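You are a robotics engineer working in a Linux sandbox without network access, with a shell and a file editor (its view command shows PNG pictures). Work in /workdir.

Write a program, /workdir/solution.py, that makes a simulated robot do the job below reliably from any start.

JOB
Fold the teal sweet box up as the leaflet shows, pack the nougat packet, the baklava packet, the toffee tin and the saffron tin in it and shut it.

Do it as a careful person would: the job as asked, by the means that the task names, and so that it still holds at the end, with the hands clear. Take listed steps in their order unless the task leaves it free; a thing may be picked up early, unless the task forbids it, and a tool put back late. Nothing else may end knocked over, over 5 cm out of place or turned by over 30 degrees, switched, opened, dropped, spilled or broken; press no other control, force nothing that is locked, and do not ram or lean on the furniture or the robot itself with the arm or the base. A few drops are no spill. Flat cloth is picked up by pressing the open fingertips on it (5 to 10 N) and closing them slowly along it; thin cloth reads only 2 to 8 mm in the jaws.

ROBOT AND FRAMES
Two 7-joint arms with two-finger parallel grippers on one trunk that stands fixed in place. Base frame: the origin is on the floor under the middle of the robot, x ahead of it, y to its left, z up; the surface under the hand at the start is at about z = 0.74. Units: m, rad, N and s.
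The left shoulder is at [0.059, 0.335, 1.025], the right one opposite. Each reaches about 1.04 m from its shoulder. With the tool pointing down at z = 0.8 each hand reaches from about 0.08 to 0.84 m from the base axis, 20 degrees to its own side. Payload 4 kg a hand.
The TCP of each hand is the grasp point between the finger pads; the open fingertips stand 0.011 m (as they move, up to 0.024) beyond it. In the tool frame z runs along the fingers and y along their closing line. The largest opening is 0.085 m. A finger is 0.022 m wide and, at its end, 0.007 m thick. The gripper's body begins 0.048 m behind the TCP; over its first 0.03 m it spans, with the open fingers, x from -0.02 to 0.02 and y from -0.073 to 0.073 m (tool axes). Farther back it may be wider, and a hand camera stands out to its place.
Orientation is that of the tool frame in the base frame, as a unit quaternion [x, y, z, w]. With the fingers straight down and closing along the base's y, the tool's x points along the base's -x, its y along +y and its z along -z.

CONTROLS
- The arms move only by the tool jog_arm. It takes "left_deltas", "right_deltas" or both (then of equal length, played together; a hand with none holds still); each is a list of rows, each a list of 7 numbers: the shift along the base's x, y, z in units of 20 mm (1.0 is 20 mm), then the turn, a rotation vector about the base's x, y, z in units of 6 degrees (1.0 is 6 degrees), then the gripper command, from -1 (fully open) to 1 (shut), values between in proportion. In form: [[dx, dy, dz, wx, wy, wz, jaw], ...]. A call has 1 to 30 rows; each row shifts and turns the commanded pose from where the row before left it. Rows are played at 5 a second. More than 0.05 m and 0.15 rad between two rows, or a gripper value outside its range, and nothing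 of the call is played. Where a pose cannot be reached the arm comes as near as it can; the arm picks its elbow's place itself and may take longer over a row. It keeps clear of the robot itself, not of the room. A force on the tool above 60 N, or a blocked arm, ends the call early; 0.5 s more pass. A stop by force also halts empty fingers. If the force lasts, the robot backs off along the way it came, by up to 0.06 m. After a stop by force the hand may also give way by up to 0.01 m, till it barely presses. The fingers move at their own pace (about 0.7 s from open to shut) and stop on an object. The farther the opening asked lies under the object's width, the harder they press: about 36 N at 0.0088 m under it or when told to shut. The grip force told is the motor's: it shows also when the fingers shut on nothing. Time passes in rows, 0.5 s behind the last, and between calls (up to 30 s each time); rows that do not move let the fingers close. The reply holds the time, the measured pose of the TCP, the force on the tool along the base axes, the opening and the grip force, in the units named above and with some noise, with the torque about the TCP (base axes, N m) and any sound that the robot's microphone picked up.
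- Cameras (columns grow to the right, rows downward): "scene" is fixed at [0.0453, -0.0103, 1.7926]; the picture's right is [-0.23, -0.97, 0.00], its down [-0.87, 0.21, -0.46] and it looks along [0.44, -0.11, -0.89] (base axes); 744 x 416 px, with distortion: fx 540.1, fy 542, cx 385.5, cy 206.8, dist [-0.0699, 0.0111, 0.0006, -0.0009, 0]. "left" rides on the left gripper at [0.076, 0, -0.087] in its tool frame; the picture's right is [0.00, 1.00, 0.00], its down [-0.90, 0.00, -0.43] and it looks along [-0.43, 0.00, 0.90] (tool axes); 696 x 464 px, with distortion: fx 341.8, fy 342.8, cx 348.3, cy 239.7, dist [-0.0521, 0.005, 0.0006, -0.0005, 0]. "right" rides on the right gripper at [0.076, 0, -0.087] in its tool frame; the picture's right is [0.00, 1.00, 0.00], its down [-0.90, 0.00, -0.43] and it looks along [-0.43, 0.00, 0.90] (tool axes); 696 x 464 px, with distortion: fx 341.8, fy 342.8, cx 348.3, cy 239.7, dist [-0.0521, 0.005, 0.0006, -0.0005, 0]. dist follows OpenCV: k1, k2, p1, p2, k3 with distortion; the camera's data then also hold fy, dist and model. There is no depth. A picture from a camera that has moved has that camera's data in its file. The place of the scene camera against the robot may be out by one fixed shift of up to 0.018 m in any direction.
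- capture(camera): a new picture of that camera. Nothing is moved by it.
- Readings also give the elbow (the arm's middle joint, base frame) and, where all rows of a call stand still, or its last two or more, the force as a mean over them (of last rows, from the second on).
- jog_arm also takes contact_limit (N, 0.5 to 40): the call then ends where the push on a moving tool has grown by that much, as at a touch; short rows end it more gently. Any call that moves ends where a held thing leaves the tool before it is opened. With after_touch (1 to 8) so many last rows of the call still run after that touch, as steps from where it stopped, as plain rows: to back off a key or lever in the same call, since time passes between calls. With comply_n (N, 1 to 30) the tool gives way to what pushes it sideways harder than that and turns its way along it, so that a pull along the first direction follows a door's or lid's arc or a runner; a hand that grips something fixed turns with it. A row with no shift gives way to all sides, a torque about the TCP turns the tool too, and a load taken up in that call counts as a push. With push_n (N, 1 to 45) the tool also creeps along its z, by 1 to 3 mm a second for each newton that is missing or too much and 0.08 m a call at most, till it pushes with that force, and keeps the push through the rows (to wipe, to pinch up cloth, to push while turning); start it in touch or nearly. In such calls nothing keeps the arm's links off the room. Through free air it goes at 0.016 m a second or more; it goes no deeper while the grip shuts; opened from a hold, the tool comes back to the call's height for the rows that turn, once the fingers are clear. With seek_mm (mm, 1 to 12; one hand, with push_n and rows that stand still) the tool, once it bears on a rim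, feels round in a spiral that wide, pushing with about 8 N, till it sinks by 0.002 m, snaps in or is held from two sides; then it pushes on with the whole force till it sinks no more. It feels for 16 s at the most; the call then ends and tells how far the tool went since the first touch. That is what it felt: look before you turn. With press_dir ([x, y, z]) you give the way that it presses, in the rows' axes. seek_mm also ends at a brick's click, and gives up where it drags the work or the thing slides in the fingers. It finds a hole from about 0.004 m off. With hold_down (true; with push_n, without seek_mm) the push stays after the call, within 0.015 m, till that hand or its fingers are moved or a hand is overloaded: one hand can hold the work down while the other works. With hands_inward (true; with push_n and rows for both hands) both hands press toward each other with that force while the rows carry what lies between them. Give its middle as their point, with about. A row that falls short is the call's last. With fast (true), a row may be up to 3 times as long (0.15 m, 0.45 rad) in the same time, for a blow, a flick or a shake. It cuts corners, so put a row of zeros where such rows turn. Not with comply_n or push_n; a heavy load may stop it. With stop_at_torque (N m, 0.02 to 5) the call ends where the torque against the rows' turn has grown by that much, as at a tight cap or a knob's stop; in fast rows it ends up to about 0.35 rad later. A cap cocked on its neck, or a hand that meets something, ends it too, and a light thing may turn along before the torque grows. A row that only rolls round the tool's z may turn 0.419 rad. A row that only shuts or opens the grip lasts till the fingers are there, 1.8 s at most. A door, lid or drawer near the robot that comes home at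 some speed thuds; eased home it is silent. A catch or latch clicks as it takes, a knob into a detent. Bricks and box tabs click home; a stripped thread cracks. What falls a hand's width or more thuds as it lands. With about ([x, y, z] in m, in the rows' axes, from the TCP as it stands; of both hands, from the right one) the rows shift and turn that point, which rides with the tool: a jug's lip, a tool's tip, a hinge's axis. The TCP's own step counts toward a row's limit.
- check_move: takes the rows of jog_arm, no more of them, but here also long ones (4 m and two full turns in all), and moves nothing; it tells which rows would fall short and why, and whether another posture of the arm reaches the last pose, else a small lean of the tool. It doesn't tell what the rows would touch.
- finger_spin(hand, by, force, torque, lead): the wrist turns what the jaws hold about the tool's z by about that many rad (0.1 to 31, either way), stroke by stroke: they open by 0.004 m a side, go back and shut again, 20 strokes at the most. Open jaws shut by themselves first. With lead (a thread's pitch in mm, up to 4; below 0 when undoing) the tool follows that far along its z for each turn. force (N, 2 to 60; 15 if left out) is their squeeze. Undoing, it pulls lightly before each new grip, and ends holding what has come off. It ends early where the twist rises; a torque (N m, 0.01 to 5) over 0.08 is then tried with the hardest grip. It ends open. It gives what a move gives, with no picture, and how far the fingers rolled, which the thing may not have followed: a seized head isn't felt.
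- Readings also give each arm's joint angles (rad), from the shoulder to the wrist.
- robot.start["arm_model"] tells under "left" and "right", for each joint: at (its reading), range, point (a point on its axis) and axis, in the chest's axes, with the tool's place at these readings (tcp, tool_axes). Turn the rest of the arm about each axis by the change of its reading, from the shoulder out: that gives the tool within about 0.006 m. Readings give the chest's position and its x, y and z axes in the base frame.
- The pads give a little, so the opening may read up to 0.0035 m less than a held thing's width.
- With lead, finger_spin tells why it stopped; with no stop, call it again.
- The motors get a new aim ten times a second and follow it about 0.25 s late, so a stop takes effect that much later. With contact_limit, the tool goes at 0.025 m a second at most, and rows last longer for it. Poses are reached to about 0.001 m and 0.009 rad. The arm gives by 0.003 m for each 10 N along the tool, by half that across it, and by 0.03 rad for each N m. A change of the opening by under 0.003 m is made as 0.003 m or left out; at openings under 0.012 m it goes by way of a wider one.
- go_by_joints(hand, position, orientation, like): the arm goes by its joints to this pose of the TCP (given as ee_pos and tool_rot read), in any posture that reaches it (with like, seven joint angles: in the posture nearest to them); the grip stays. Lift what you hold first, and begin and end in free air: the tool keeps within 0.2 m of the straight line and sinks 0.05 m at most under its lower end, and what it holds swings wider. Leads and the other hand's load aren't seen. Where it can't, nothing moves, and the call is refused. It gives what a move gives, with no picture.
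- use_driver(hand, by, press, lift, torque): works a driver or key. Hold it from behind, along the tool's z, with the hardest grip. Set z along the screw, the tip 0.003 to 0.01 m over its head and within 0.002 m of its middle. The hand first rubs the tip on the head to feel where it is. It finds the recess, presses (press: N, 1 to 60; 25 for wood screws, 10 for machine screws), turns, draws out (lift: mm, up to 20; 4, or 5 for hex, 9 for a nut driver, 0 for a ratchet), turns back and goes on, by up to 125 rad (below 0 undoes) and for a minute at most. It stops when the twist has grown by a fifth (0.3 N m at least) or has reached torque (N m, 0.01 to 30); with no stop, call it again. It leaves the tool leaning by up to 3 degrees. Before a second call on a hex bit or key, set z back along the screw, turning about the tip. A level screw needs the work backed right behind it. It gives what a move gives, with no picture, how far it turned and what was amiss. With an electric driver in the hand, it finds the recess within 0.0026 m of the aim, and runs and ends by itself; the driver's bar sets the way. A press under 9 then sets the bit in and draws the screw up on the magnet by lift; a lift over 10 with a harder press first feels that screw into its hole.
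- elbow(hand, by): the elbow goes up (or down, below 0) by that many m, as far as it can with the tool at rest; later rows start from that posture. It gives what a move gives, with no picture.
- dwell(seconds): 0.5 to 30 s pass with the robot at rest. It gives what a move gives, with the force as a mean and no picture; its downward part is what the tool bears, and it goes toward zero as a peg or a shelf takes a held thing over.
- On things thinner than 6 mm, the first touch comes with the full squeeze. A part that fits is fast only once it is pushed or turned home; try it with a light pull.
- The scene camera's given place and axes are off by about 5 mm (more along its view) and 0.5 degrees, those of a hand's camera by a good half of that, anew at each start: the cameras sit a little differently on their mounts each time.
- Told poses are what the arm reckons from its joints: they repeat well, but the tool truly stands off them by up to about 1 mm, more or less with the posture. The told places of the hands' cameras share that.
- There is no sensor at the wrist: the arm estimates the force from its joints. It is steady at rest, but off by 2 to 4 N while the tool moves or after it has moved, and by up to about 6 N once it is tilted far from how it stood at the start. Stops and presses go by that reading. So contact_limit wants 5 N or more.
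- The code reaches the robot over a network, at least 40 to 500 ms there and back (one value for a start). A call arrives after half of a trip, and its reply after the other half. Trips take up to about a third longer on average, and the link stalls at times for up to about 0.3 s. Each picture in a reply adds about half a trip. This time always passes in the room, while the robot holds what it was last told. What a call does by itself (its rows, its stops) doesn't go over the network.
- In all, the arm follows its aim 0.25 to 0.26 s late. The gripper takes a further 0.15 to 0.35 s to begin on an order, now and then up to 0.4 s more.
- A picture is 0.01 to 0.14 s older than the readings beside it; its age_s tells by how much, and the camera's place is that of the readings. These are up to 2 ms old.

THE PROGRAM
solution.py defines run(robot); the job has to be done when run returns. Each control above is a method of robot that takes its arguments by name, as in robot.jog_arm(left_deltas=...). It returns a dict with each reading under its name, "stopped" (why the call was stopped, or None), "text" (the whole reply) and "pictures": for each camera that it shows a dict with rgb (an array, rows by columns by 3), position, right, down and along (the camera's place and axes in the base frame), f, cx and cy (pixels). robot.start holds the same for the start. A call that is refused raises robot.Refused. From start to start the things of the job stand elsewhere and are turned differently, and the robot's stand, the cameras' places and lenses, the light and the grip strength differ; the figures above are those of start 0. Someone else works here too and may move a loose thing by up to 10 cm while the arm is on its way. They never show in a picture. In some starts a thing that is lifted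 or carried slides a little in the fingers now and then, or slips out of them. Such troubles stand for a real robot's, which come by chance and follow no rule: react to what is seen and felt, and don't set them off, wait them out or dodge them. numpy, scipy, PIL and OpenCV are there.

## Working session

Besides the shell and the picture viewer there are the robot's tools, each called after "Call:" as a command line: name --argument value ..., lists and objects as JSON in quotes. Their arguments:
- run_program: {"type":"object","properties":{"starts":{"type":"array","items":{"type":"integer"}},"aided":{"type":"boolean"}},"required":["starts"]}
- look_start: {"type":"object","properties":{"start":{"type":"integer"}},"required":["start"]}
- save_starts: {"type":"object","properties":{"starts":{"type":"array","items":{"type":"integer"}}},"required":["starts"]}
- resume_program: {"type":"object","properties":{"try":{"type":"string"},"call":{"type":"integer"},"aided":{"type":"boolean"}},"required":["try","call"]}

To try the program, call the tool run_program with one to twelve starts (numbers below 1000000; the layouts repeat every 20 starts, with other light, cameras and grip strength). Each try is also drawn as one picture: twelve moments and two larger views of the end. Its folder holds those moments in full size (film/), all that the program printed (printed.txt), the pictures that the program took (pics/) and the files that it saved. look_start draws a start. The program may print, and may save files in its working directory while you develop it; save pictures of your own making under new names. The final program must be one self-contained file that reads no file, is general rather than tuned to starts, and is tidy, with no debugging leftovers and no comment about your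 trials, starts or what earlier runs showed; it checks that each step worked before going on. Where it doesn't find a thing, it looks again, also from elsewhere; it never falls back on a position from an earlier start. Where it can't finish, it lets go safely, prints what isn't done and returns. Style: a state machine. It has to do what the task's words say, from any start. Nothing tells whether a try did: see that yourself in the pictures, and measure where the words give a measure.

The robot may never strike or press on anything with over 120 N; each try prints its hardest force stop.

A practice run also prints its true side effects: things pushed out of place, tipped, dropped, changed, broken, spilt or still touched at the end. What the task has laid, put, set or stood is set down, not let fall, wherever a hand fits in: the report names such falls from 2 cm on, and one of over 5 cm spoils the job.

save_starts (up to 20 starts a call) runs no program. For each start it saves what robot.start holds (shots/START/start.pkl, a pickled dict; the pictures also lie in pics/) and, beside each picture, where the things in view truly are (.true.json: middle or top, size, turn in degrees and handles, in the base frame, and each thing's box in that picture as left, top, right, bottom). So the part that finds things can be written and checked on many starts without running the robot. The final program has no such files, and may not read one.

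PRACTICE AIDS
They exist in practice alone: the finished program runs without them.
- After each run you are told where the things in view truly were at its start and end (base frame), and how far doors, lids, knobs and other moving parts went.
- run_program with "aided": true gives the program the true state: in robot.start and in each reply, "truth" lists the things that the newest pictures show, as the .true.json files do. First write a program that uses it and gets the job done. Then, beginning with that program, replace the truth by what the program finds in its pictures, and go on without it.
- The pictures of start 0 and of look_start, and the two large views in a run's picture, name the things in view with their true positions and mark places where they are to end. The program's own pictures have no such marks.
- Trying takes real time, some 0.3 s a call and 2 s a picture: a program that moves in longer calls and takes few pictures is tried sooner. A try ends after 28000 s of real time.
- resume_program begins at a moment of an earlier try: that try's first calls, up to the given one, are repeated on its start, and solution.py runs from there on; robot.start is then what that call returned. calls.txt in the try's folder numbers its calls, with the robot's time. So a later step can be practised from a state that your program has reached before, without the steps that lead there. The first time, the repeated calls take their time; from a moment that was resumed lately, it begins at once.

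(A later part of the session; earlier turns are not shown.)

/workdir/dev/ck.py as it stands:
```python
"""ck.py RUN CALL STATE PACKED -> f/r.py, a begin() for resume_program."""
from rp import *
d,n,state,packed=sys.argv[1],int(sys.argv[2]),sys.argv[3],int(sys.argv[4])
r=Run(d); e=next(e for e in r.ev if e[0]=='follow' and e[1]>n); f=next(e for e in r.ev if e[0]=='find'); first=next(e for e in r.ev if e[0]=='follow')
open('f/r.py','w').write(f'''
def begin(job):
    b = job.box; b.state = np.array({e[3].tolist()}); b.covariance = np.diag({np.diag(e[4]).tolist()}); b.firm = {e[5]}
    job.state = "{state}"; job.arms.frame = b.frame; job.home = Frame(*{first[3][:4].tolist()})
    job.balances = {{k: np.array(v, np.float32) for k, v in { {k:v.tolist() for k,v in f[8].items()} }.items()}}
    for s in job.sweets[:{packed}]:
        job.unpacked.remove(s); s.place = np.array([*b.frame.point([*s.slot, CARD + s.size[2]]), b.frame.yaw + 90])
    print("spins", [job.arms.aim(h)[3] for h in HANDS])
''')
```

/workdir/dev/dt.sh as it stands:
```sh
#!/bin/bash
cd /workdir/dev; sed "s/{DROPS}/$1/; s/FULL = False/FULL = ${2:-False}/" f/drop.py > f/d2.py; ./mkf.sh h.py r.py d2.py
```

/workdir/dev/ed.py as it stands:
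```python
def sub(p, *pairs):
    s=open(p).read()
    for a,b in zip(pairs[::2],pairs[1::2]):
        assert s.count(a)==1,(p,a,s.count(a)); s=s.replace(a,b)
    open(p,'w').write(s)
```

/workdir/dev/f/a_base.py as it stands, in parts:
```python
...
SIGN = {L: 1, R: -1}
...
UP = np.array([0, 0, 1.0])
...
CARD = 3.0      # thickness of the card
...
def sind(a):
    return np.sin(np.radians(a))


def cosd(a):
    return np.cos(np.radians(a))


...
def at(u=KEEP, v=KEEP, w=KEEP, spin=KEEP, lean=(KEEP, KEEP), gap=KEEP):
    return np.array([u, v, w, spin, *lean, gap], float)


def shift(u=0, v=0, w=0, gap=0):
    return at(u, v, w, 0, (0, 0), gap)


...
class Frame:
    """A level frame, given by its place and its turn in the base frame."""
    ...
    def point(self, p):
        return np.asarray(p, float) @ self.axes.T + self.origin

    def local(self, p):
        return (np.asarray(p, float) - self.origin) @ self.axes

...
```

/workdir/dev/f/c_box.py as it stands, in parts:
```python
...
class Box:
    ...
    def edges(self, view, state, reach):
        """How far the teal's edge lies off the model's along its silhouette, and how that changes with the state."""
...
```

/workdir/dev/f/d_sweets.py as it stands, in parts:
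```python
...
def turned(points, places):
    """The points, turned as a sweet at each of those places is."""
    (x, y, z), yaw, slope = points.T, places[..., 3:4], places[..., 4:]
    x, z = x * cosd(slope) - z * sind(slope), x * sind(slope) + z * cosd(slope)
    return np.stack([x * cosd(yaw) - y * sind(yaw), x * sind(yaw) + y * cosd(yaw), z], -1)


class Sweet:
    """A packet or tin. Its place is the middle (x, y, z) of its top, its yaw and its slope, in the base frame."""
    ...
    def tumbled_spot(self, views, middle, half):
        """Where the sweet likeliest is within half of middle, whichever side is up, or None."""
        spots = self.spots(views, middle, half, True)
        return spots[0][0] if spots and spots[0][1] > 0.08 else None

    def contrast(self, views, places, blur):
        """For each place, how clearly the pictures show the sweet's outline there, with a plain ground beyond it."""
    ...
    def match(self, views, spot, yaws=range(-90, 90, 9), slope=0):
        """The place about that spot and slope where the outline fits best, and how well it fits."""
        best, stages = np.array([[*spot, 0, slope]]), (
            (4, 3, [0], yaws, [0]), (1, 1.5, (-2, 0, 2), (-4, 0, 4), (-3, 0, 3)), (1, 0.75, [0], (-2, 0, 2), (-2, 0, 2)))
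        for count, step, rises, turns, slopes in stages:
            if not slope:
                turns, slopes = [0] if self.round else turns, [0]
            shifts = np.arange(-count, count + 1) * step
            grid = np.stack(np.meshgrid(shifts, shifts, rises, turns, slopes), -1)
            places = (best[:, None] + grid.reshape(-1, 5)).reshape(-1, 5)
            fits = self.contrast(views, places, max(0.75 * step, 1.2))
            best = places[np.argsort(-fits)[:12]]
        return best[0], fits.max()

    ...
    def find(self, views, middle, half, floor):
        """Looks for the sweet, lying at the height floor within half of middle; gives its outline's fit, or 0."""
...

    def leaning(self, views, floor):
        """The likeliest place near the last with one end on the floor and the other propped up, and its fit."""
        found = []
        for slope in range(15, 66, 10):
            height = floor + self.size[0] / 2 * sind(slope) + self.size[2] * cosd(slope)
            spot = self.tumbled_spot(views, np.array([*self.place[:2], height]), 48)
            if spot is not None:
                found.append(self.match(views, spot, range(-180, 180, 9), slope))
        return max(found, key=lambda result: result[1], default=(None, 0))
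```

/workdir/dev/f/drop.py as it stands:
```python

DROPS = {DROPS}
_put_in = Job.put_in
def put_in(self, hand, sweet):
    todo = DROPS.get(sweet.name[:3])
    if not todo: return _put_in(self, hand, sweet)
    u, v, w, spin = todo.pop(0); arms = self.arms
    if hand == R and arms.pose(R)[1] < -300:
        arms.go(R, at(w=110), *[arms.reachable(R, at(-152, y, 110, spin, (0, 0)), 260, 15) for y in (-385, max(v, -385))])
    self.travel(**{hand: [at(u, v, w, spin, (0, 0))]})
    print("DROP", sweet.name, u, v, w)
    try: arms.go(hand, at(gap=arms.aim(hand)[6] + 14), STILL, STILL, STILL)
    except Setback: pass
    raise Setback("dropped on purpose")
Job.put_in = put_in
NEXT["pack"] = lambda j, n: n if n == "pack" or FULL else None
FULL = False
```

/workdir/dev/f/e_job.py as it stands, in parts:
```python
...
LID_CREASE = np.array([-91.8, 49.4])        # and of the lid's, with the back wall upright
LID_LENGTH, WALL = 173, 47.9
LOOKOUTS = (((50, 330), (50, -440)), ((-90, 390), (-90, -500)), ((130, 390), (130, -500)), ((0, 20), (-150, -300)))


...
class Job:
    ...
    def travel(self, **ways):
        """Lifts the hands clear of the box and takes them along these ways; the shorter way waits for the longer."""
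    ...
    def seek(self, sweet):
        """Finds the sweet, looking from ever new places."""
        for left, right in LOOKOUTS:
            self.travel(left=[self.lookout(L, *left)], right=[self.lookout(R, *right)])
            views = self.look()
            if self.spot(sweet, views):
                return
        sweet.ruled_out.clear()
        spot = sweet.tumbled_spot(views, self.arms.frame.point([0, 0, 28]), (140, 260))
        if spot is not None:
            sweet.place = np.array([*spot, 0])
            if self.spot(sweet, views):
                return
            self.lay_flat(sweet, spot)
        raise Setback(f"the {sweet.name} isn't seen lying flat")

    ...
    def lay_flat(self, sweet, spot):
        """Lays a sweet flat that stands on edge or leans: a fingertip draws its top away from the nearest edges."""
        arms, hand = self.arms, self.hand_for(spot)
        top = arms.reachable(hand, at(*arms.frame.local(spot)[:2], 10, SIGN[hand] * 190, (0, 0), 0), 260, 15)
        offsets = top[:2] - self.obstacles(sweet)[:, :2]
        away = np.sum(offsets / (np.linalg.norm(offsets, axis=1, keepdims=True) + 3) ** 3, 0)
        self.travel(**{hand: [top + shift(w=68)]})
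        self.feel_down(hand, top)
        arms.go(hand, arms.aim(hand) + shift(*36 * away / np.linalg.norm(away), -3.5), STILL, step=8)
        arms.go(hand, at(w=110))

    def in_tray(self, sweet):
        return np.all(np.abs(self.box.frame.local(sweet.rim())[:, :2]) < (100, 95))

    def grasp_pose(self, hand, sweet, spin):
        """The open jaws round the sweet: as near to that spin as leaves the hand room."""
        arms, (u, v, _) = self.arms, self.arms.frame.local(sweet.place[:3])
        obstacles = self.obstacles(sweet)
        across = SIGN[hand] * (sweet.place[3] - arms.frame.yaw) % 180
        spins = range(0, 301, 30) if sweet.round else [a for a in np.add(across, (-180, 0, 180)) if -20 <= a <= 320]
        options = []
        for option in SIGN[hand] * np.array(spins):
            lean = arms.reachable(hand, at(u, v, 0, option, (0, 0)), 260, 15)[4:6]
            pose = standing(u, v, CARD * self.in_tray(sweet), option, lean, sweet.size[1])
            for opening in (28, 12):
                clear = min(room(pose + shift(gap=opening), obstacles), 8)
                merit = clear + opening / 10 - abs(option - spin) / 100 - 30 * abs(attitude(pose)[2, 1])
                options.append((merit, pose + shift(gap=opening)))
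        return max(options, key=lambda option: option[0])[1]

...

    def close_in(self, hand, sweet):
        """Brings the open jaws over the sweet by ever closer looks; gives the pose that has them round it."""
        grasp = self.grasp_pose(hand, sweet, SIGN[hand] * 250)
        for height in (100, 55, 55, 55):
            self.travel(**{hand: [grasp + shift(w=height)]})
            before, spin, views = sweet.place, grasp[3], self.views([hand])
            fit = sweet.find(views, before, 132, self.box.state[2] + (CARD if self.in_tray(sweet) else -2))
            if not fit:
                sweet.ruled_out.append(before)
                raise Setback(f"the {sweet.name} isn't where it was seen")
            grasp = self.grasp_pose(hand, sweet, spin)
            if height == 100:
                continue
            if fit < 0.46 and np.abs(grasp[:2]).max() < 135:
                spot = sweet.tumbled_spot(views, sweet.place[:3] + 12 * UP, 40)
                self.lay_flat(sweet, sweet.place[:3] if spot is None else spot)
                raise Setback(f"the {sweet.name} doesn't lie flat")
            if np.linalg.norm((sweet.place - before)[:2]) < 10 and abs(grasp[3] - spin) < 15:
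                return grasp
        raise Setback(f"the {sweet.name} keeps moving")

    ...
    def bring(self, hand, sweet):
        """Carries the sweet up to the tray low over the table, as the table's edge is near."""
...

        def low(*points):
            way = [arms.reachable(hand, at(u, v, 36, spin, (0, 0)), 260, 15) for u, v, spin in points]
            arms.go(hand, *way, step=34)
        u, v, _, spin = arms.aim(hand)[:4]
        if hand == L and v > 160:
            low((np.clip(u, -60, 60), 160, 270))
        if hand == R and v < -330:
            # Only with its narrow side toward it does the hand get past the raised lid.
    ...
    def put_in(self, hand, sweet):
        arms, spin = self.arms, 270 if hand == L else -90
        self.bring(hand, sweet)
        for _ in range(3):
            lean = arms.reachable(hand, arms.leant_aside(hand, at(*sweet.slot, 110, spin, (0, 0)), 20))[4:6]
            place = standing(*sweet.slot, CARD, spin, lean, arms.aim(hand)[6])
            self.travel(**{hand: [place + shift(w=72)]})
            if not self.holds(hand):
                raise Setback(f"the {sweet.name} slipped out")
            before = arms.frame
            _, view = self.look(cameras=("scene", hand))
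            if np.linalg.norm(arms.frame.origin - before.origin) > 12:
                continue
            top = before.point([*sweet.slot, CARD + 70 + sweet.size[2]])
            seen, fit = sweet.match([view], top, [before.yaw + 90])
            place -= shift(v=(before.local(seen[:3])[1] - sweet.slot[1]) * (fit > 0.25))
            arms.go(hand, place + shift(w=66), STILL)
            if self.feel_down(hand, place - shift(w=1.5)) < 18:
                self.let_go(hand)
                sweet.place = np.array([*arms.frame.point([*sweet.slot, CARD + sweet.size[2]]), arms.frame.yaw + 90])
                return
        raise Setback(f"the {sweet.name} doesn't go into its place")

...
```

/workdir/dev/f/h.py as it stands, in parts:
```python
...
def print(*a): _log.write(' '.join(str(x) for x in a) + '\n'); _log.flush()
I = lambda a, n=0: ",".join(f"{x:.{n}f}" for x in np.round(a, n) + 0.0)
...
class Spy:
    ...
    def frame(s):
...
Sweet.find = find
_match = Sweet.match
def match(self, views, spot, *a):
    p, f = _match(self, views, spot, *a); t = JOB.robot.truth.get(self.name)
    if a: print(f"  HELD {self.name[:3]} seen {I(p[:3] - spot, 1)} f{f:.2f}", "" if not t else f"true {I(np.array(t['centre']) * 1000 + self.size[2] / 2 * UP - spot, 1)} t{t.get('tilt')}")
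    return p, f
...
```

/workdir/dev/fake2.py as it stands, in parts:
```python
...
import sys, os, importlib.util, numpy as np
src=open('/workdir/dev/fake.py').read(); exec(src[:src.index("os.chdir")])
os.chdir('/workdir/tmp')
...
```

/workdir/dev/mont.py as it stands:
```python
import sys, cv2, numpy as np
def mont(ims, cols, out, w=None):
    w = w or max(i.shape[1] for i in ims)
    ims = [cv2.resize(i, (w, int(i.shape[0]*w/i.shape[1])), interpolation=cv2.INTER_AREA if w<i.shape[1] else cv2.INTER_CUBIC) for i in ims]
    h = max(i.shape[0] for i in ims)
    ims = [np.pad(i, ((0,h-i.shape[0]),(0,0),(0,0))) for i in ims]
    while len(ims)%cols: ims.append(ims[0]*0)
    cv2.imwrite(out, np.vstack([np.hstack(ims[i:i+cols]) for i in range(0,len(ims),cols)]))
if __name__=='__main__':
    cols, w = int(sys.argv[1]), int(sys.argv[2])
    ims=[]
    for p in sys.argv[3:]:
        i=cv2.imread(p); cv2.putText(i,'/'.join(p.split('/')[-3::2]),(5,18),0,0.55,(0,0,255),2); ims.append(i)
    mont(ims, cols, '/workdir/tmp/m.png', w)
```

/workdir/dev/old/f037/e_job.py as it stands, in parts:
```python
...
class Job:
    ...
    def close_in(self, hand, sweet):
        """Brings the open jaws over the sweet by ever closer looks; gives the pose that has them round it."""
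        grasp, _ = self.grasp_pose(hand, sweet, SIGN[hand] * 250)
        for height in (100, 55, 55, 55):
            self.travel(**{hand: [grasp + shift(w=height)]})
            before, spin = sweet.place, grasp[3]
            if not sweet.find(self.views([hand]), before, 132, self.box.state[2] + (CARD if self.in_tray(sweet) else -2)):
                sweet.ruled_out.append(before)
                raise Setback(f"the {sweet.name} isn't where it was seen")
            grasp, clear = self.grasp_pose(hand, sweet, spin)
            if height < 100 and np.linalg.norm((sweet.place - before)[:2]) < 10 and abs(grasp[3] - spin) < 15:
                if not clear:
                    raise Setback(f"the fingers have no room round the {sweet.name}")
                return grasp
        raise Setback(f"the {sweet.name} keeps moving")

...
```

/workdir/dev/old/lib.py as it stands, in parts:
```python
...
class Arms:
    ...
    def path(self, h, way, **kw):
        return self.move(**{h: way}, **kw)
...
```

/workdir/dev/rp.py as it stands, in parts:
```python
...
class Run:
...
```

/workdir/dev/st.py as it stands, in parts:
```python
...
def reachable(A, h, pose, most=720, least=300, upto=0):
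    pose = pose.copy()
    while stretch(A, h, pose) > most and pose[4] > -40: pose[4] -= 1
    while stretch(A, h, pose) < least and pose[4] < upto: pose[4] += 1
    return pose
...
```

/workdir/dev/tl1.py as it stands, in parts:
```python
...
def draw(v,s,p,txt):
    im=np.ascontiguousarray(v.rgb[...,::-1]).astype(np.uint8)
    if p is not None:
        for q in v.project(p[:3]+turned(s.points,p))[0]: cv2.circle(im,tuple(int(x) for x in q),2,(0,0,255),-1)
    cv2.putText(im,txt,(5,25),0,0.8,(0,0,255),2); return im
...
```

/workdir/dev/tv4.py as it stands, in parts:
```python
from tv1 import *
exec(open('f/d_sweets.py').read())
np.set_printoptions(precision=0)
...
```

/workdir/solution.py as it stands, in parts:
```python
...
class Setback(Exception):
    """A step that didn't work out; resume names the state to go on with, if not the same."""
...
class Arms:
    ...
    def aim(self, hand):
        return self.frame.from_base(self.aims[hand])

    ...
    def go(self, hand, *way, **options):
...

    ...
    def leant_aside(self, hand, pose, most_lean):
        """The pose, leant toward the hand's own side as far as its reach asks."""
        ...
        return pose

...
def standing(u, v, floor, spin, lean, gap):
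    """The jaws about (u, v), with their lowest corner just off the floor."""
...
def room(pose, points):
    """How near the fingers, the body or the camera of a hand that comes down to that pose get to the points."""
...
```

View /workdir/tmp/m.png

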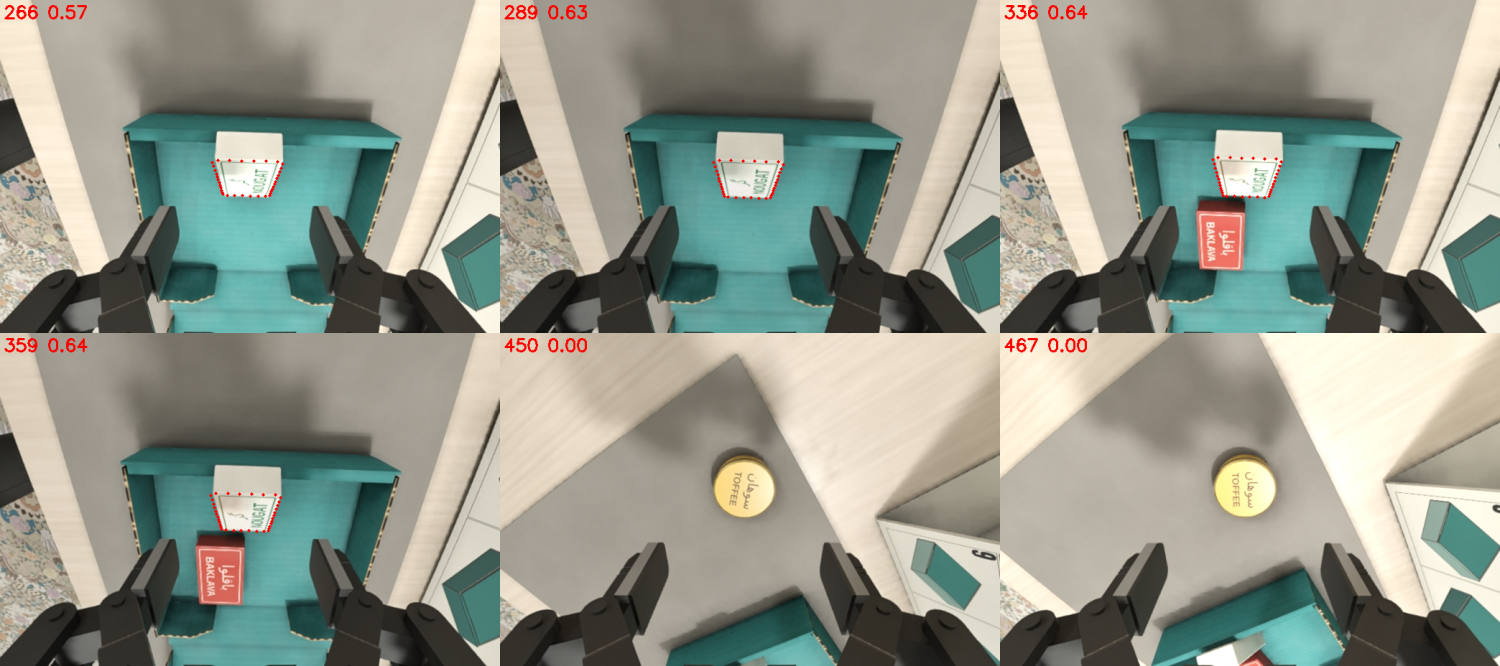

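```bash
cd /workdir/dev; cat > /tmp/e2.py <<'EOF'
import sys,os; sys.path.insert(0,'/workdir/dev'); os.chdir('/workdir/dev')
from ed import sub
sub('f/e_job.py',
'''            sweet.place = np.array([*spot, 0])
            if self.spot(sweet, views):
''','''            sweet.place = np.array([*spot, 0, 0])
            if self.spot(sweet, views) or self.by_tray(sweet):
''',
'''        """Lays a sweet flat that stands on edge or leans: a fingertip draws its top away from the nearest edges."""''',
'''        """Lays a sweet flat that stands on edge: a fingertip draws its top away from the nearest edges."""''',
'''    def grasp_pose(self, hand, sweet, spin):
        """The open jaws round the sweet: as near to that spin as leaves the hand room."""
        arms, (u, v, _) = self.arms, self.arms.frame.local(sweet.place[:3])
        obstacles = self.obstacles(sweet)
        across = SIGN[hand] * (sweet.place[3] - arms.frame.yaw) % 180
        spins = range(0, 301, 30) if sweet.round else [a for a in np.add(across, (-180, 0, 180)) if -20 <= a <= 320]
        options = []
        for option in SIGN[hand] * np.array(spins):
            lean = arms.reachable(hand, at(u, v, 0, option, (0, 0)), 260, 15)[4:6]
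            pose = standing(u, v, CARD * self.in_tray(sweet), option, lean, sweet.size[1])
''','''    def by_tray(self, sweet):
        return np.all(np.abs(self.box.frame.local(sweet.place[:3])[:2]) < (138, 150))

    def grasp_pose(self, hand, sweet, spin):
        """The open jaws round the sweet, leaning with it: as near to that spin as leaves the hand room."""
        arms, obstacles = self.arms, self.obstacles(sweet)
        u, v, _ = arms.frame.local(sweet.place[:3] - sweet.size[2] * turned(UP, sweet.place)[0])
        yaw, slope = sweet.place[3] - arms.frame.yaw, sweet.place[4]
        floor = CARD * self.in_tray(sweet) + sweet.size[0] / 2 * sind(slope)
        downhill = -min(slope, MOST_SLOPE) * np.array([cosd(yaw), sind(yaw)])
        across = [a for a in np.add(SIGN[hand] * yaw % 180, (-180, 0, 180)) if -20 <= a <= 320]
        options = []
        for option in SIGN[hand] * np.array(range(0, 301, 30) if sweet.round and not slope else across):
            lean = arms.reachable(hand, at(u, v, 0, option, downhill), 260, 15)[4:6]
            pose = standing(u, v, floor, option, lean, sweet.size[1])
''',
'''    def close_in(self, hand, sweet):
''','''    def look_closely(self, hand, sweet):
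        """Sees how the sweet lies; tells whether the jaws can take it so."""
        views, floor = self.views([hand]), self.box.state[2] + (CARD if self.in_tray(sweet) else -2)
        fit = sweet.find(views, sweet.place, 132, floor)
        if fit < 0.46 and self.by_tray(sweet):
            if sweet.find_leaning(views, floor):
                return True
            spot = sweet.tumbled_spot(views, np.array([*sweet.place[:2], floor + sweet.size[2] + 12]), 40)
            if spot is not None:
                sweet.place = np.array([*spot, sweet.place[3], 0])
            if fit or spot is not None:
                return False
        if not fit:
            sweet.ruled_out.append(sweet.place)
            raise Setback(f"the {sweet.name} isn't where it was seen")
        return True

    def close_in(self, hand, sweet):
''',
'''            before, spin, views = sweet.place, grasp[3], self.views([hand])
            fit = sweet.find(views, before, 132, self.box.state[2] + (CARD if self.in_tray(sweet) else -2))
            if not fit:
                sweet.ruled_out.append(before)
                raise Setback(f"the {sweet.name} isn't where it was seen")
            grasp = self.grasp_pose(hand, sweet, spin)
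            if height == 100:
                continue
            if fit < 0.46 and np.abs(grasp[:2]).max() < 135:
                spot = sweet.tumbled_spot(views, sweet.place[:3] + 12 * UP, 40)
                self.lay_flat(sweet, sweet.place[:3] if spot is None else spot)
                raise Setback(f"the {sweet.name} doesn't lie flat")
''','''            before, spin = sweet.place, grasp[3]
            can_be_taken = self.look_closely(hand, sweet)
            grasp = self.grasp_pose(hand, sweet, spin)
            if height == 100:
                continue
            if not can_be_taken:
                self.lay_flat(sweet, sweet.place[:3])
                raise Setback(f"the {sweet.name} doesn't lie flat")
''',
'''        def low(*points):
            way = [arms.reachable(hand, at(u, v, 36, spin, (0, 0)), 260, 15) for u, v, spin in points]
            arms.go(hand, *way, step=34)
        u, v, _, spin = arms.aim(hand)[:4]
''','''        def low(*points):
            way = [arms.reachable(hand, at(u, v, 36, spin, (0, 0)), 260, 15) for u, v, spin in points]
            arms.go(hand, *way, step=34)
        u, v, _, spin = arms.aim(hand)[:4]
        if sweet.place[4]:
            return arms.go(hand, arms.reachable(hand, at(u, v, 100, spin, (0, 0)), 260, 15))
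''',
'''        self.bring(hand, sweet)
''','''        droop = sweet.size[0] / 2 * sind(max(sweet.place[4] - MOST_SLOPE, 0))
        self.bring(hand, sweet)
''',
'place - shift(w=1.5)) < 18:','place - shift(w=1.5)) < 18 + droop:',
'''                sweet.place = np.array([*arms.frame.point([*sweet.slot, CARD + sweet.size[2]]), arms.frame.yaw + 90])
''','''                sweet.place = np.array([*before.point([*sweet.slot, CARD + sweet.size[2]]), before.yaw + 90, 0])
''',
'''LID_LENGTH, WALL = 173, 47.9
''','''LID_LENGTH, WALL = 173, 47.9
MOST_SLOPE = 35                             # how far a hand leans with a sweet that is propped up
''')
sub('f/d_sweets.py',
'''    def leaning(self, views, floor):
        """The likeliest place near the last with one end on the floor and the other propped up, and its fit."""
''','''    def find_leaning(self, views, floor):
        """Looks for the sweet near its last place, with one end on the floor and the other propped up."""
''',
'''        return max(found, key=lambda result: result[1], default=(None, 0))
''','''        place, fit = max(found, key=lambda result: result[1], default=(None, 0))
        if fit > 0.51:
            self.place = place
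        return fit > 0.51
''',
'''        best, stages = np.array([[*spot, 0, slope]]), (
            (4, 3, [0], yaws, [0]), (1, 1.5, (-2, 0, 2), (-4, 0, 4), (-3, 0, 3)), (1, 0.75, [0], (-2, 0, 2), (-2, 0, 2)))
        for count, step, rises, turns, slopes in stages:
            if not slope:
                turns, slopes = [0] if self.round else turns, [0]
            shifts = np.arange(-count, count + 1) * step
            grid = np.stack(np.meshgrid(shifts, shifts, rises, turns, slopes), -1)
''','''        best, stages = np.array([[*spot, 0, slope]]), (
            (4, 3, [0], yaws, [0]), (1, 1.5, (-2, 0, 2), (-4, 0, 4), (-3, 0, 3)), (1, 0.75, [0], *[(-2, 0, 2)] * 2))
        for count, step, rises, turns, slopes in stages:
            if not slope:
                turns, slopes = [0] if self.round else turns, [0]
            shifts = np.arange(-count, count + 1) * step
            grid = np.stack(np.meshgrid(shifts, shifts, rises, turns, slopes), -1)
''')
sub('f/h.py','''_match = Sweet.match
''','''_fl = Sweet.find_leaning
def find_leaning(self, views, floor):
    self.fits = []; ok = _fl(self, views, floor)
    print(f"  LEAN {ok} f{max(self.fits, default=0):.2f}", I(JOB.box.frame.local(self.place[:3])), I(self.place[3:])); return ok
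Sweet.find_leaning = find_leaning
_match = Sweet.match
''','    if a: print(f"  HELD','''    if len(a) == 2: self.fits.append(f)
    if len(a) == 1: print(f"  HELD''')
sub('ck.py','b.frame.yaw + 90])','b.frame.yaw + 90, 0])')
EOF
python3 /tmp/e2.py; grep -n "\.place\b" f/e_job.py | head -40; cat fake2.py | head -60
```

```text
155:        known = [sweet for sweet in self.sweets if self.spot(sweet, views) or sweet.place is not None]
534:            sweet.place = np.array([*spot, 0, 0])
550:        others = [other.rim() for other in self.sweets if other is not sweet and other.place is not None]
568:        return np.all(np.abs(self.box.frame.local(sweet.place[:3])[:2]) < (138, 150))
573:        u, v, _ = arms.frame.local(sweet.place[:3] - sweet.size[2] * turned(UP, sweet.place)[0])
574:        yaw, slope = sweet.place[3] - arms.frame.yaw, sweet.place[4]
605:        fit = sweet.find(views, sweet.place, 132, floor)
609:            spot = sweet.tumbled_spot(views, np.array([*sweet.place[:2], floor + sweet.size[2] + 12]), 40)
611:                sweet.place = np.array([*spot, sweet.place[3], 0])
615:            sweet.ruled_out.append(sweet.place)
624:            before, spin = sweet.place, grasp[3]
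630:                self.lay_flat(sweet, sweet.place[:3])
632:            if np.linalg.norm((sweet.place - before)[:2]) < 10 and abs(grasp[3] - spin) < 15:
650:            sweet.place = None
661:        if sweet.place[4]:
676:        droop = sweet.size[0] / 2 * sind(max(sweet.place[4] - MOST_SLOPE, 0))
694:                sweet.place = np.array([*before.point([*sweet.slot, CARD + sweet.size[2]]), before.yaw + 90, 0])
702:        hand = self.hand_for(sweet.place[:3])
"""Dry run with stubbed vision and contact: checks row limits and Python errors."""
import sys, os, importlib.util, numpy as np
src=open('/workdir/dev/fake.py').read(); exec(src[:src.index("os.chdir")])
os.chdir('/workdir/tmp')
for k in sys.argv[1:]:
    sp = importlib.util.spec_from_file_location('sol', '/workdir/solution.py'); m = importlib.util.module_from_spec(sp); sp.loader.exec_module(m)
    f = Fake(int(k)); T={t['name']:t for t in f.start['truth']}
    def follow(self, views, expected):
        t=T['teal sweet box']; self.state[:4]=t['centre'][0]*1000,t['centre'][1]*1000,744,t['yaw']%360-180
        for n,a in expected.items(): self[n]=a
        return True
    m.Box.follow=follow; m.Box.search=lambda *a:None; m.Job.views=lambda s,c=m.CAMERAS:[f.capture(x) and None for x in c]; m.Box.grey_balance=lambda *a:None; m.Sweet.match=lambda s,v,spot,*a:(np.array([*spot,0]),0.5)
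    give=m.Arms.give; m.Arms.give=lambda s,h: (lambda p:np.array([np.sign(p[0])*9*(abs(p[0])>100),9*np.sign(p[1]),0]))(s.pose(h))
    m.Job.check_pinch=lambda *a:None; m.Job.holds=lambda *a:True
    def find(s,*a): t=T[s.name]; s.place=s.place if np.size(a[2])==1 and a[2]<100 else np.array([t['centre'][0]*1000,t['centre'][1]*1000,764,t['yaw']]); s.n=getattr(s,'n',0)+1; return True
    m.Sweet.find=find
    land=m.Job.land
    def land2(s,*a):
        s.box.end_calibration(); land(s,*a); a[0].crease[2]+=4
    m.Job.land=land2
    mv=m.Arms.move
    def mv2(s,*a,**k):
        mv(s,*a,**k); [ST.append((round(s.stretch(h,s.aim(h))),h[0],sys._getframe(2).f_code.co_name,round(s.aim(h)[3]))) for h in m.HANDS]; s.clicks+=abs(s.gap('left')-13)<0.1
    m.Arms.move=mv2
    ST=[]; m.run(f); print(k, 'ok', f.r['clock'], f.calls, min(ST), max(ST))
    if os.path.exists('log.txt'): print(''.join(l for l in open('log.txt') if not l.startswith(' ') or 'File' in l or 'Error' in l or '-v' in os.environ.get('V','')))
```

```bash
cd /workdir/dev; cat > /tmp/e3.py <<'EOF'
import sys,os; sys.path.insert(0,'/workdir/dev'); os.chdir('/workdir/dev')
from ed import sub
sub('f/e_job.py','''                sweet.place = np.array([*before.point([*sweet.slot, CARD + sweet.size[2]]), before.yaw + 90, 0])
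''','''                top = arms.frame.point([*sweet.slot, CARD + sweet.size[2]])
                sweet.place = np.array([*top, arms.frame.yaw + 90, 0])
''')
sub('fake2.py',"764,t['yaw']])","764,t['yaw'],0])")
sub('f/drop.py','''    raise Setback("dropped on purpose")''','''    self.setbacks["pack"] = -1
    raise Setback("dropped on purpose")''','''    u, v, w, spin = todo.pop(0); arms = self.arms
    if hand == R and arms.pose(R)[1] < -300:
        arms.go(R, at(w=110), *[arms.reachable(R, at(-152, y, 110, spin, (0, 0)), 260, 15) for y in (-385, max(v, -385))])
    self.travel(**{hand: [at(u, v, w, spin, (0, 0))]})
''','''    if sweet.place[4]:
        print("REPICKED LEANING"); _put_in(self, hand, sweet); sweet.find(self.views([hand]), self.arms.frame.origin, 92, self.arms.frame.origin[2] + CARD)
        self.setbacks["pack"] = -1; raise Setback("again on purpose")
    u, v, w, spin = todo.pop(0); arms = self.arms; self.bring(hand, sweet); spin = spin + (270 if hand == L else -90)
    self.travel(**{hand: [arms.reachable(hand, arms.leant_aside(hand, at(u, v, w, spin, (0, 0)), 20))]})
''')
EOF
python3 /tmp/e3.py; ./mkf.sh; python3 fake2.py 0 7; python3 ck.py 037_start60 174 pack 0; ./dt.sh '{"nou":[(-10,72,72,0),(20,114,72,0)],"bak":[(-108,-30,72,-90)],"tof":[(20,76,72,0)],"saf":[(-86,30,72,0)]}'
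```

```text
The box is folded, packed and shut.
0 ok 381.5 152 (291, 'r', 'land2', -180) (690, 'l', 'approach', 180)
The box is folded, packed and shut.
7 ok 381.0 152 (413, 'l', 'approach', 180) (729, 'l', 'run', 180)
```

Call:
resume_program --try "037_start60" --call 174 --aided true

```text
start 60: the program ran to its end; ended at 662 s after 290 calls; force stops 0; side effects: gift baklava on the floor; gift baklava was dropped, not set down; picture: runs/059_start60/film.png
truly, at the start (base frame, m): teal sweet box middle [0.493, -0.027, 0.745], turned 178.0 degrees; nougat packet middle [0.588, 0.276, 0.754], turned -2.0 degrees; teal sweet box inside top [0.493, -0.029, 0.747], turned 178.0 degrees; baklava packet middle [0.361, -0.489, 0.753], turned -121.0 degrees; toffee tin middle [0.412, 0.365, 0.749], turned 15.0 degrees; saffron tin middle [0.612, -0.437, 0.753], turned -107.0 degrees; teal sweet box inner wall middle [0.498, 0.143, 0.745], turned to 0.0 degrees (shut 90.0, open 0.0); teal sweet box lid middle [0.486, -0.253, 0.745], turned to 0.0 degrees (shut 90.0, open 0.0); teal sweet box wall top middle [0.497, 0.116, 0.745], turned to -0.0 degrees (shut 90.0, open 0.0); teal sweet box lid flap middle [0.482, -0.359, 0.745], turned to 0.0 degrees (shut 90.0, open 0.0); teal sweet box front wall middle [0.496, 0.089, 0.745], turned to -0.0 degrees (shut 90.0, open 0.0); teal sweet box right lid wing middle [0.375, -0.253, 0.745], turned to 0.0 degrees (shut 90.0, open 0.0); teal sweet box left lid wing middle [0.596, -0.26, 0.745], turned to 0.0 degrees (shut 90.0, open 0.0); teal sweet box back wall middle [0.489, -0.143, 0.745], turned to -0.0 degrees (shut 90.0, open 0.0); teal sweet box left front ear middle [0.617, 0.086,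 0.745], turned to -0.0 degrees (shut 90.0, open 0.0); teal sweet box right front ear middle [0.376, 0.094, 0.745], turned to -0.0 degrees (shut 90.0, open 0.0)
truly, at the end (base frame, m): teal sweet box middle [0.492, -0.022, 0.745], turned 179.0 degrees; nougat packet middle [0.483, 0.041, 0.785], turned 89.0 degrees; teal sweet box inside top [0.492, -0.024, 0.747], turned 179.0 degrees; baklava packet middle [0.239, -0.066, 0.016], turned -17.0 degrees; toffee tin middle [0.412, 0.365, 0.749], turned 15.0 degrees; saffron tin middle [0.612, -0.437, 0.753], turned -107.0 degrees; teal sweet box lid flap middle [0.487, -0.318, 0.863], turned to 43.8 degrees (shut 90.0, open 0.0); teal sweet box right lid wing middle [0.396, -0.227, 0.824], turned to 87.3 degrees (shut 90.0, open 0.0); teal sweet box wall top middle [0.493, 0.066, 0.794], turned to 88.9 degrees (shut 90.0, open 0.0); teal sweet box inner wall middle [0.493, 0.063, 0.77], turned to 90.3 degrees (shut 90.0, open 0.0); teal sweet box front wall middle [0.493, 0.07, 0.77], turned to 89.4 degrees (shut 90.0, open 0.0); teal sweet box right front ear middle [0.425, 0.067, 0.77], turned to 89.6 degrees (shut 90.0, open 0.0); teal sweet box left front ear middle [0.561, 0.065, 0.77], turned to 89.6 degrees (shut 90.0, open 0.0); teal sweet box right side middle [0.395, -0.021, 0.77], turned to 89.1 degrees (shut 90.0, open 0.0); teal sweet box left side middle [0.589, -0.024, 0.77], turned to 89.1 degrees (shut 90.0, open 0.0); teal sweet box lid middle [0.489, -0.234, 0.806], turned to -1.0 degrees (shut 90.0, open 0.0)
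truly, parts that move: teal sweet box inner wall turns from 90 (shut) to 0 (open) degrees: 0 at the start, 0 to 121.1 on the way, 90.3 at the end; teal sweet box lid turns from 90 (shut) to 0 (open) degrees: 0 at the start, -1 to 10.3 on the way, -1 at the end; teal sweet box wall top turns from 90 (shut) to 0 (open) degrees: -0 at the start, -0 to 90.4 on the way, 88.9 at the end; teal sweet box lid flap turns from 90 (shut) to 0 (open) degrees: 0 at the start, 0 to 43.9 on the way, 43.8 at the end; teal sweet box front wall turns from 90 (shut) to 0 (open) degrees: -0 at the start, -0 to 91.9 on the way, 89.4 at the end; teal sweet box right lid wing turns from 90 (shut) to 0 (open) degrees: 0 at the start, 0 to 89.9 on the way, 87.3 at the end; teal sweet box left lid wing turns from 90 (shut) to 0 (open) degrees: 0 at the start, 0 to 86.4 on the way, 85.8 at the end; teal sweet box back wall turns from 90 (shut) to 0 (open) degrees: -0 at the start, -0 to 30.1 on the way, 27.5 at the end
```

```bash
cd /workdir; grep -v "^ [0-9]\|LOOK\|NOTE" runs/059_start60/log.txt | cut -c1-170 | head -90
```

```text
spins [np.float64(269.9918983639316), np.float64(-269.78315411466093)]
== pack call 0 t255
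  FIND 4 nou True *e0,0,0 f0.61 m0.28 true 87,309,10 y-2.0 t0
  FIND 6 nou True *e-1,0,0 f0.66 m0.26 e-1,0,0 f0.66 m0.15 true 87,309,10 y-2.0 t0
  FIND 8 nou True *e-1,0,0 f0.66 m0.20 e-1,0,0 f0.65 m0.15 true 87,309,10 y-2.0 t0
DROP nougat packet -10 72 72
Setback in packing the sweets: dropped on purpose
== pack call 19 t281
  FIND 23 nou False e11,2,-25 f0.32 m0.12 e232,-199,4 f0.29 m0.04 e105,233,-86 f0.13 m0.15 true -9,67,43 y86.0 t54
  FIND 27 nou False e19,0,-88 f0.35 m0.13 e75,-144,-77 f0.31 m0.06 e245,-328,83 f0.31 m0.04 e116,234,-90 f0.21 m0.15 true -8,68,43 y86.0 t54
  FIND 31 nou False e10,1,-23 f0.33 m0.11 e96,234,-86 f0.13 m0.15 true -9,67,43 y86.0 t54
  FIND 35 nou True *e-1,9,0 f0.32 m0.24 e244,-328,83 f0.32 m0.04 e87,225,-88 f0.25 m0.15 true -9,67,43 y86.0 t54
  FIND 38 nou False e-9,12,-3 f0.28 m0.15 true -9,67,43 y86.0 t54
  LEAN False f0.38 -11,75,20 -94,0
  FIND 40 nou True *e-9,-12,-89 f0.42 m0.15 true -9,67,43 y86.0 t54
  LEAN False f0.44 -18,54,16 -3,0
   STOP stopped in row 1 (left hand): the force on the tool changed by as much as was asked; the commanded pose now li
Setback in packing the sweets: the nougat packet doesn't lie flat
== pack call 48 t324
  FIND 52 nou False e11,3,-16 f0.35 m0.14 e231,-196,2 f0.30 m0.04 e-1,14,85 f0.33 m0.15 true -9,63,41 y88.0 t48
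  FIND 56 nou True *e11,2,-18 f0.37 m0.18 e74,-167,87 f0.29 m0.04 e245,-325,81 f0.31 m0.04 e-5,3,0 f0.34 m0.15 true -8,63,41 y88.0 t48
  FIND 58 nou False e-2,-26,0 f0.28 m0.08 e-3,8,-90 f0.29 m0.15 true -8,63,41 y88.0 t48
  LEAN False f0.40 3,65,20 70,0
  FIND 60 nou False e-18,-8,-90 f0.35 m0.15 true -8,63,41 y88.0 t48
  LEAN False f0.40 -17,69,30 70,0
   STOP stopped in row 1 (left hand): the force on the tool changed by as much as was asked; the commanded pose now li
Setback in packing the sweets: the nougat packet doesn't lie flat
== pack call 68 t355
  FIND 72 nou False e10,3,-18 f0.35 m0.14 e1,19,-82 f0.36 m0.15 true -9,63,41 y88.0 t48
  FIND 76 nou True *e11,1,-19 f0.36 m0.17 e75,-167,87 f0.30 m0.06 e-77,-142,16 f0.32 m0.05 e9,0,-19 f0.36 m0.15 true -8,63,41 y88.0 t48
  FIND 78 nou False e-2,-9,2 f0.27 m0.09 e-1,8,-90 f0.29 m0.15 true -8,63,41 y88.0 t48
  LEAN False f0.39 3,65,20 69,0
  FIND 80 nou False e-18,-7,-90 f0.35 m0.15 true -8,63,41 y88.0 t48
  LEAN False f0.48 -17,68,30 69,0
   STOP stopped in row 1 (left hand): the force on the tool changed by as much as was asked; the commanded pose now li
Setback in packing the sweets: the nougat packet doesn't lie flat
== pack call 88 t386
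  FIND 92 nou False e10,2,-21 f0.35 m0.14 e250,-328,80 f0.33 m0.04 e1,18,-83 f0.34 m0.15 true -8,63,41 y89.0 t48
  FIND 96 nou True *e11,2,-17 f0.37 m0.19 e88,-145,-47 f0.29 m0.07 e245,-327,80 f0.31 m0.04 e-3,5,-3 f0.33 m0.15 true -8,63,41 y89.0 t48
  FIND 98 nou False e-3,-9,4 f0.26 m0.07 e-2,8,89 f0.30 m0.15 true -8,63,41 y89.0 t48
  LEAN False f0.39 3,66,20 72,0
  FIND 100 nou False e-17,-8,89 f0.33 m0.15 true -8,63,41 y89.0 t48
  LEAN False f0.39 -17,69,30 72,0
   STOP stopped in row 1 (left hand): the force on the tool changed by as much as was asked; the commanded pose now li
Setback in packing the sweets: the nougat packet doesn't lie flat
== pack call 108 t418
  FIND 112 bak True *e-1,0,0 f0.60 m0.92 true -119,-466,9 y-121.0 t4
  FIND 114 bak True *e0,0,0 f0.62 m0.69 e-1,0,0 f0.62 m0.15 true -119,-466,9 y-121.0 t4
  FIND 116 bak True *e-1,0,0 f0.66 m0.73 e0,-1,0 f0.65 m0.15 true -119,-466,9 y-121.0 t4
DROP baklava packet -108 -30 72
Setback in packing the sweets: dropped on purpose
== pack call 130 t454
  FIND 134 nou False e10,2,-17 f0.33 m0.13 e-3,16,86 f0.32 m0.15 true -9,63,41 y89.0 t48
  FIND 138 nou True *e12,2,-20 f0.37 m0.16 e111,-25,19 f0.28 m0.05 e246,-328,80 f0.31 m0.04 e-3,4,-3 f0.33 m0.15 true -9,63,41 y89.0 t48
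  FIND 140 nou False e-1,-10,-1 f0.26 m0.08 e-2,7,3 f0.28 m0.15 true -9,63,41 y89.0 t48
  LEAN False f0.40 3,65,20 69,0
  FIND 142 nou False e-18,-6,89 f0.36 m0.15 true -9,63,41 y89.0 t48
  LEAN False f0.40 -17,69,30 69,0
   STOP stopped in row 1 (left hand): the force on the tool changed by as much as was asked; the commanded pose now li
Setback in packing the sweets: the nougat packet doesn't lie flat
== pack call 150 t486
  FIND 154 nou False e10,3,-17 f0.34 m0.14 e2,19,-83 f0.35 m0.15 true -9,63,41 y89.0 t48
  FIND 158 nou True *e10,2,-19 f0.36 m0.17 e107,-25,15 f0.28 m0.05 e251,-330,80 f0.37 m0.04 e-4,3,-3 f0.33 m0.15 true -8,63,41 y89.0 t48
  FIND 160 nou False e-1,-25,-1 f0.27 m0.08 e-1,10,87 f0.29 m0.15 true -8,63,41 y89.0 t48
  LEAN False f0.39 2,65,20 70,0
  FIND 162 nou False e-17,-5,-89 f0.33 m0.15 true -8,63,41 y89.0 t48
  LEAN False f0.38 -18,69,30 70,0
   STOP stopped in row 1 (left hand): the force on the tool changed by as much as was asked; the commanded pose now li
Setback in packing the sweets: the nougat packet doesn't lie flat
== pack call 170 t516
  FIND 174 nou False e10,3,-19 f0.34 m0.14 e0,19,-83 f0.35 m0.15 true -8,63,41 y89.0 t48
  FIND 178 nou True *e10,4,-17 f0.37 m0.17 e246,-330,80 f0.31 m0.04 e110,-25,23 f0.27 m0.04 e-3,4,-3 f0.34 m0.15 true -8,63,41 y89.0 t48
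  FIND 180 nou False e-2,-10,5 f0.27 m0.09 e-2,12,89 f0.30 m0.15 true -8,63,41 y89.0 t48
  LEAN False f0.39 2,67,20 72,0
  FIND 182 nou False e-16,-6,89 f0.34 m0.15 true -8,63,41 y89.0 t48
  LEAN False f0.40 -18,67,30 72,0
   STOP stopped in row 1 (left hand): the force on the tool changed by as much as was asked; the commanded pose now li
Setback in packing the sweets: the nougat packet doesn't lie flat
== pack call 190 t549
  FIND 194 nou False e10,4,-17 f0.34 m0.14 e0,20,-83 f0.36 m0.15 true -8,62,41 y89.0 t47
  FIND 198 nou True *e10,2,-19 f0.36 m0.17 e-77,-143,15 f0.32 m0.05 e85,-143,-48 f0.28 m0.05 e-4,4,-3 f0.34 m0.15 true -8,63,41 y89.0 t47
  FIND 200 nou False e-2,-24,3 f0.27 m0.09 e-2,9,-89 f0.30 m0.15 true -8,63,41 y89.0 t47
  LEAN False f0.40 2,65,20 70,0
  FIND 202 nou True *e-19,-5,89 f0.37 m0.15 true -8,63,41 y89.0 t47
  LEAN False f0.41 -26,57,18 -2,0
   STOP stopped in row 1 (left hand): the force on the tool changed by as much as was asked; the commanded pose now li
Setback in packing the sweets: the nougat packet doesn't lie flat
== pack call 210 t582
  FIND 214 bak False e-17,-20,17 f0.42 m0.04 e135,-429,14 f0.16 m0.15 true -251,-48,-728 y-17.0 t0
  FIND 218 bak False e7,-52,-75 f0.35 m0.05 e132,-433,15 f0.18 m0.15 true -251,-47,-728 y-17.0 t0
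```

```bash
cd /workdir/dev; python3 rp.py 3 500 059_start60:38,40,58,60,78,80
```

```text
(no output)
```

View /workdir/tmp/m.png

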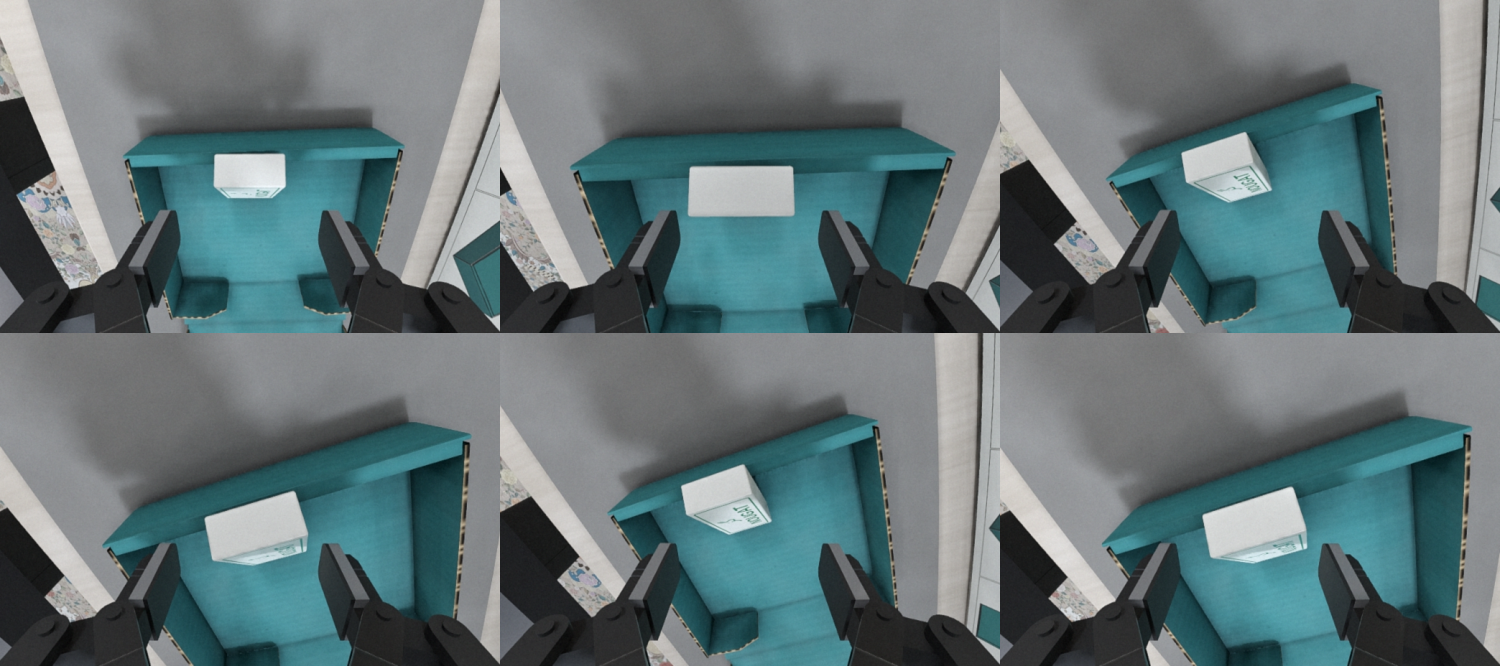

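```bash
cd /workdir/dev; cat > tl3.py <<'EOF'
from tl1 import *
r=Run('059_start60'); ev={e[1]:e for e in r.ev if e[0]=='find'}
def vs(n): e=ev[n]; return r.views(e[1],e[2],e[7],e[8])
ims=[]
for sets in ([23],[27],[31],[35],[35,38],[35,40],[52],[56],[56,58],[56,60],[52,58],[58,60]):
    e=ev[sets[-1]]; t=e[9]; fr=Frame(*e[7][:4]); c=np.array(t['centre'])*1000
    V=sum((vs(n) for n in sets),[]); s=Sweet(e[3])
    true=np.array([*c,t['yaw'],t['tilt']]); true[:3]+=10*turned(UP,true)[0]
    ft=[round(float(s.contrast([v],true[None],1.2)[0]),2) for v in V]
    s.place=np.array([*(c+[3,5,0])[:2],767,0,0]); fits=[]; m=s.match
    def mm(*a): x=m(*a); fits.append(x); return x
    s.match=mm; t0=time.time(); s.find_leaning(V,747); p,f=max(fits,key=lambda x:x[1],default=(true*0,0))
    print(sets,'true fit',ft,round(float(s.contrast(V,true[None],1.2)[0]),2),'found',round(f,2),p-true,round(time.time()-t0,1))
    if sets==[35]: ims+=[draw(v,s,true,v.name) for v in V]
mont(ims,3,'/workdir/tmp/m.png',560)
EOF
python3 tl3.py
```

```text
[23] true fit [0.54, 0.13, 0.0] 0.33 found 0.36 [-0.7 -1.4 -1.6  0.   1. ] 6.2
[27] true fit [0.54, 0.01, 0.0] 0.38 found 0.55 [-2.2 -2.7  2.4  0.   1. ] 6.0
[31] true fit [0.54, 0.18, 0.0] 0.36 found 0.38 [-0.9 -1.9 -1.6  1.   1. ] 6.3
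[35] true fit [0.52, 0.49, 0.02] 0.51 found 0.42 [ -13.2   26.8    3.1 -117.    11. ] 5.8
[35, 38] true fit [0.52, 0.49, 0.02, 0.24] 0.42 found 0.32 [ -13.9   27.6    1.1 -118.    11. ] 7.3
[35, 40] true fit [0.52, 0.49, 0.02, -0.01] 0.35 found 0.34 [ -13.2   26.8    3.1 -116.    11. ] 9.0
[52] true fit [0.55, 0.12, 0.02] 0.34 found 0.37 [ 0.  -1.8 -2.5  0.  -1. ] 5.5
[56] true fit [0.55, 0.06, 0.0] 0.51 found 0.56 [-1.5 -1.8  1.5 -2.  -1. ] 5.6
[56, 58] true fit [0.55, 0.06, 0.0, 0.42] 0.47 found 0.55 [ 0.8 -0.3  1.5  0.   0. ] 7.2
[56, 60] true fit [0.55, 0.06, 0.0, 0.02] 0.33 found 0.5 [ 0.  -0.3  1.5  0.   0. ] 8.0
[52, 58] true fit [0.55, 0.12, 0.02, 0.42] 0.37 found 0.32 [-0.2  2.2  3.6 -2.   2. ] 9.4
[58, 60] true fit [0.42, 0.02] 0.27 found 0.32 [-14.5  20.9  -8.6  85.  -28. ] 4.6
```

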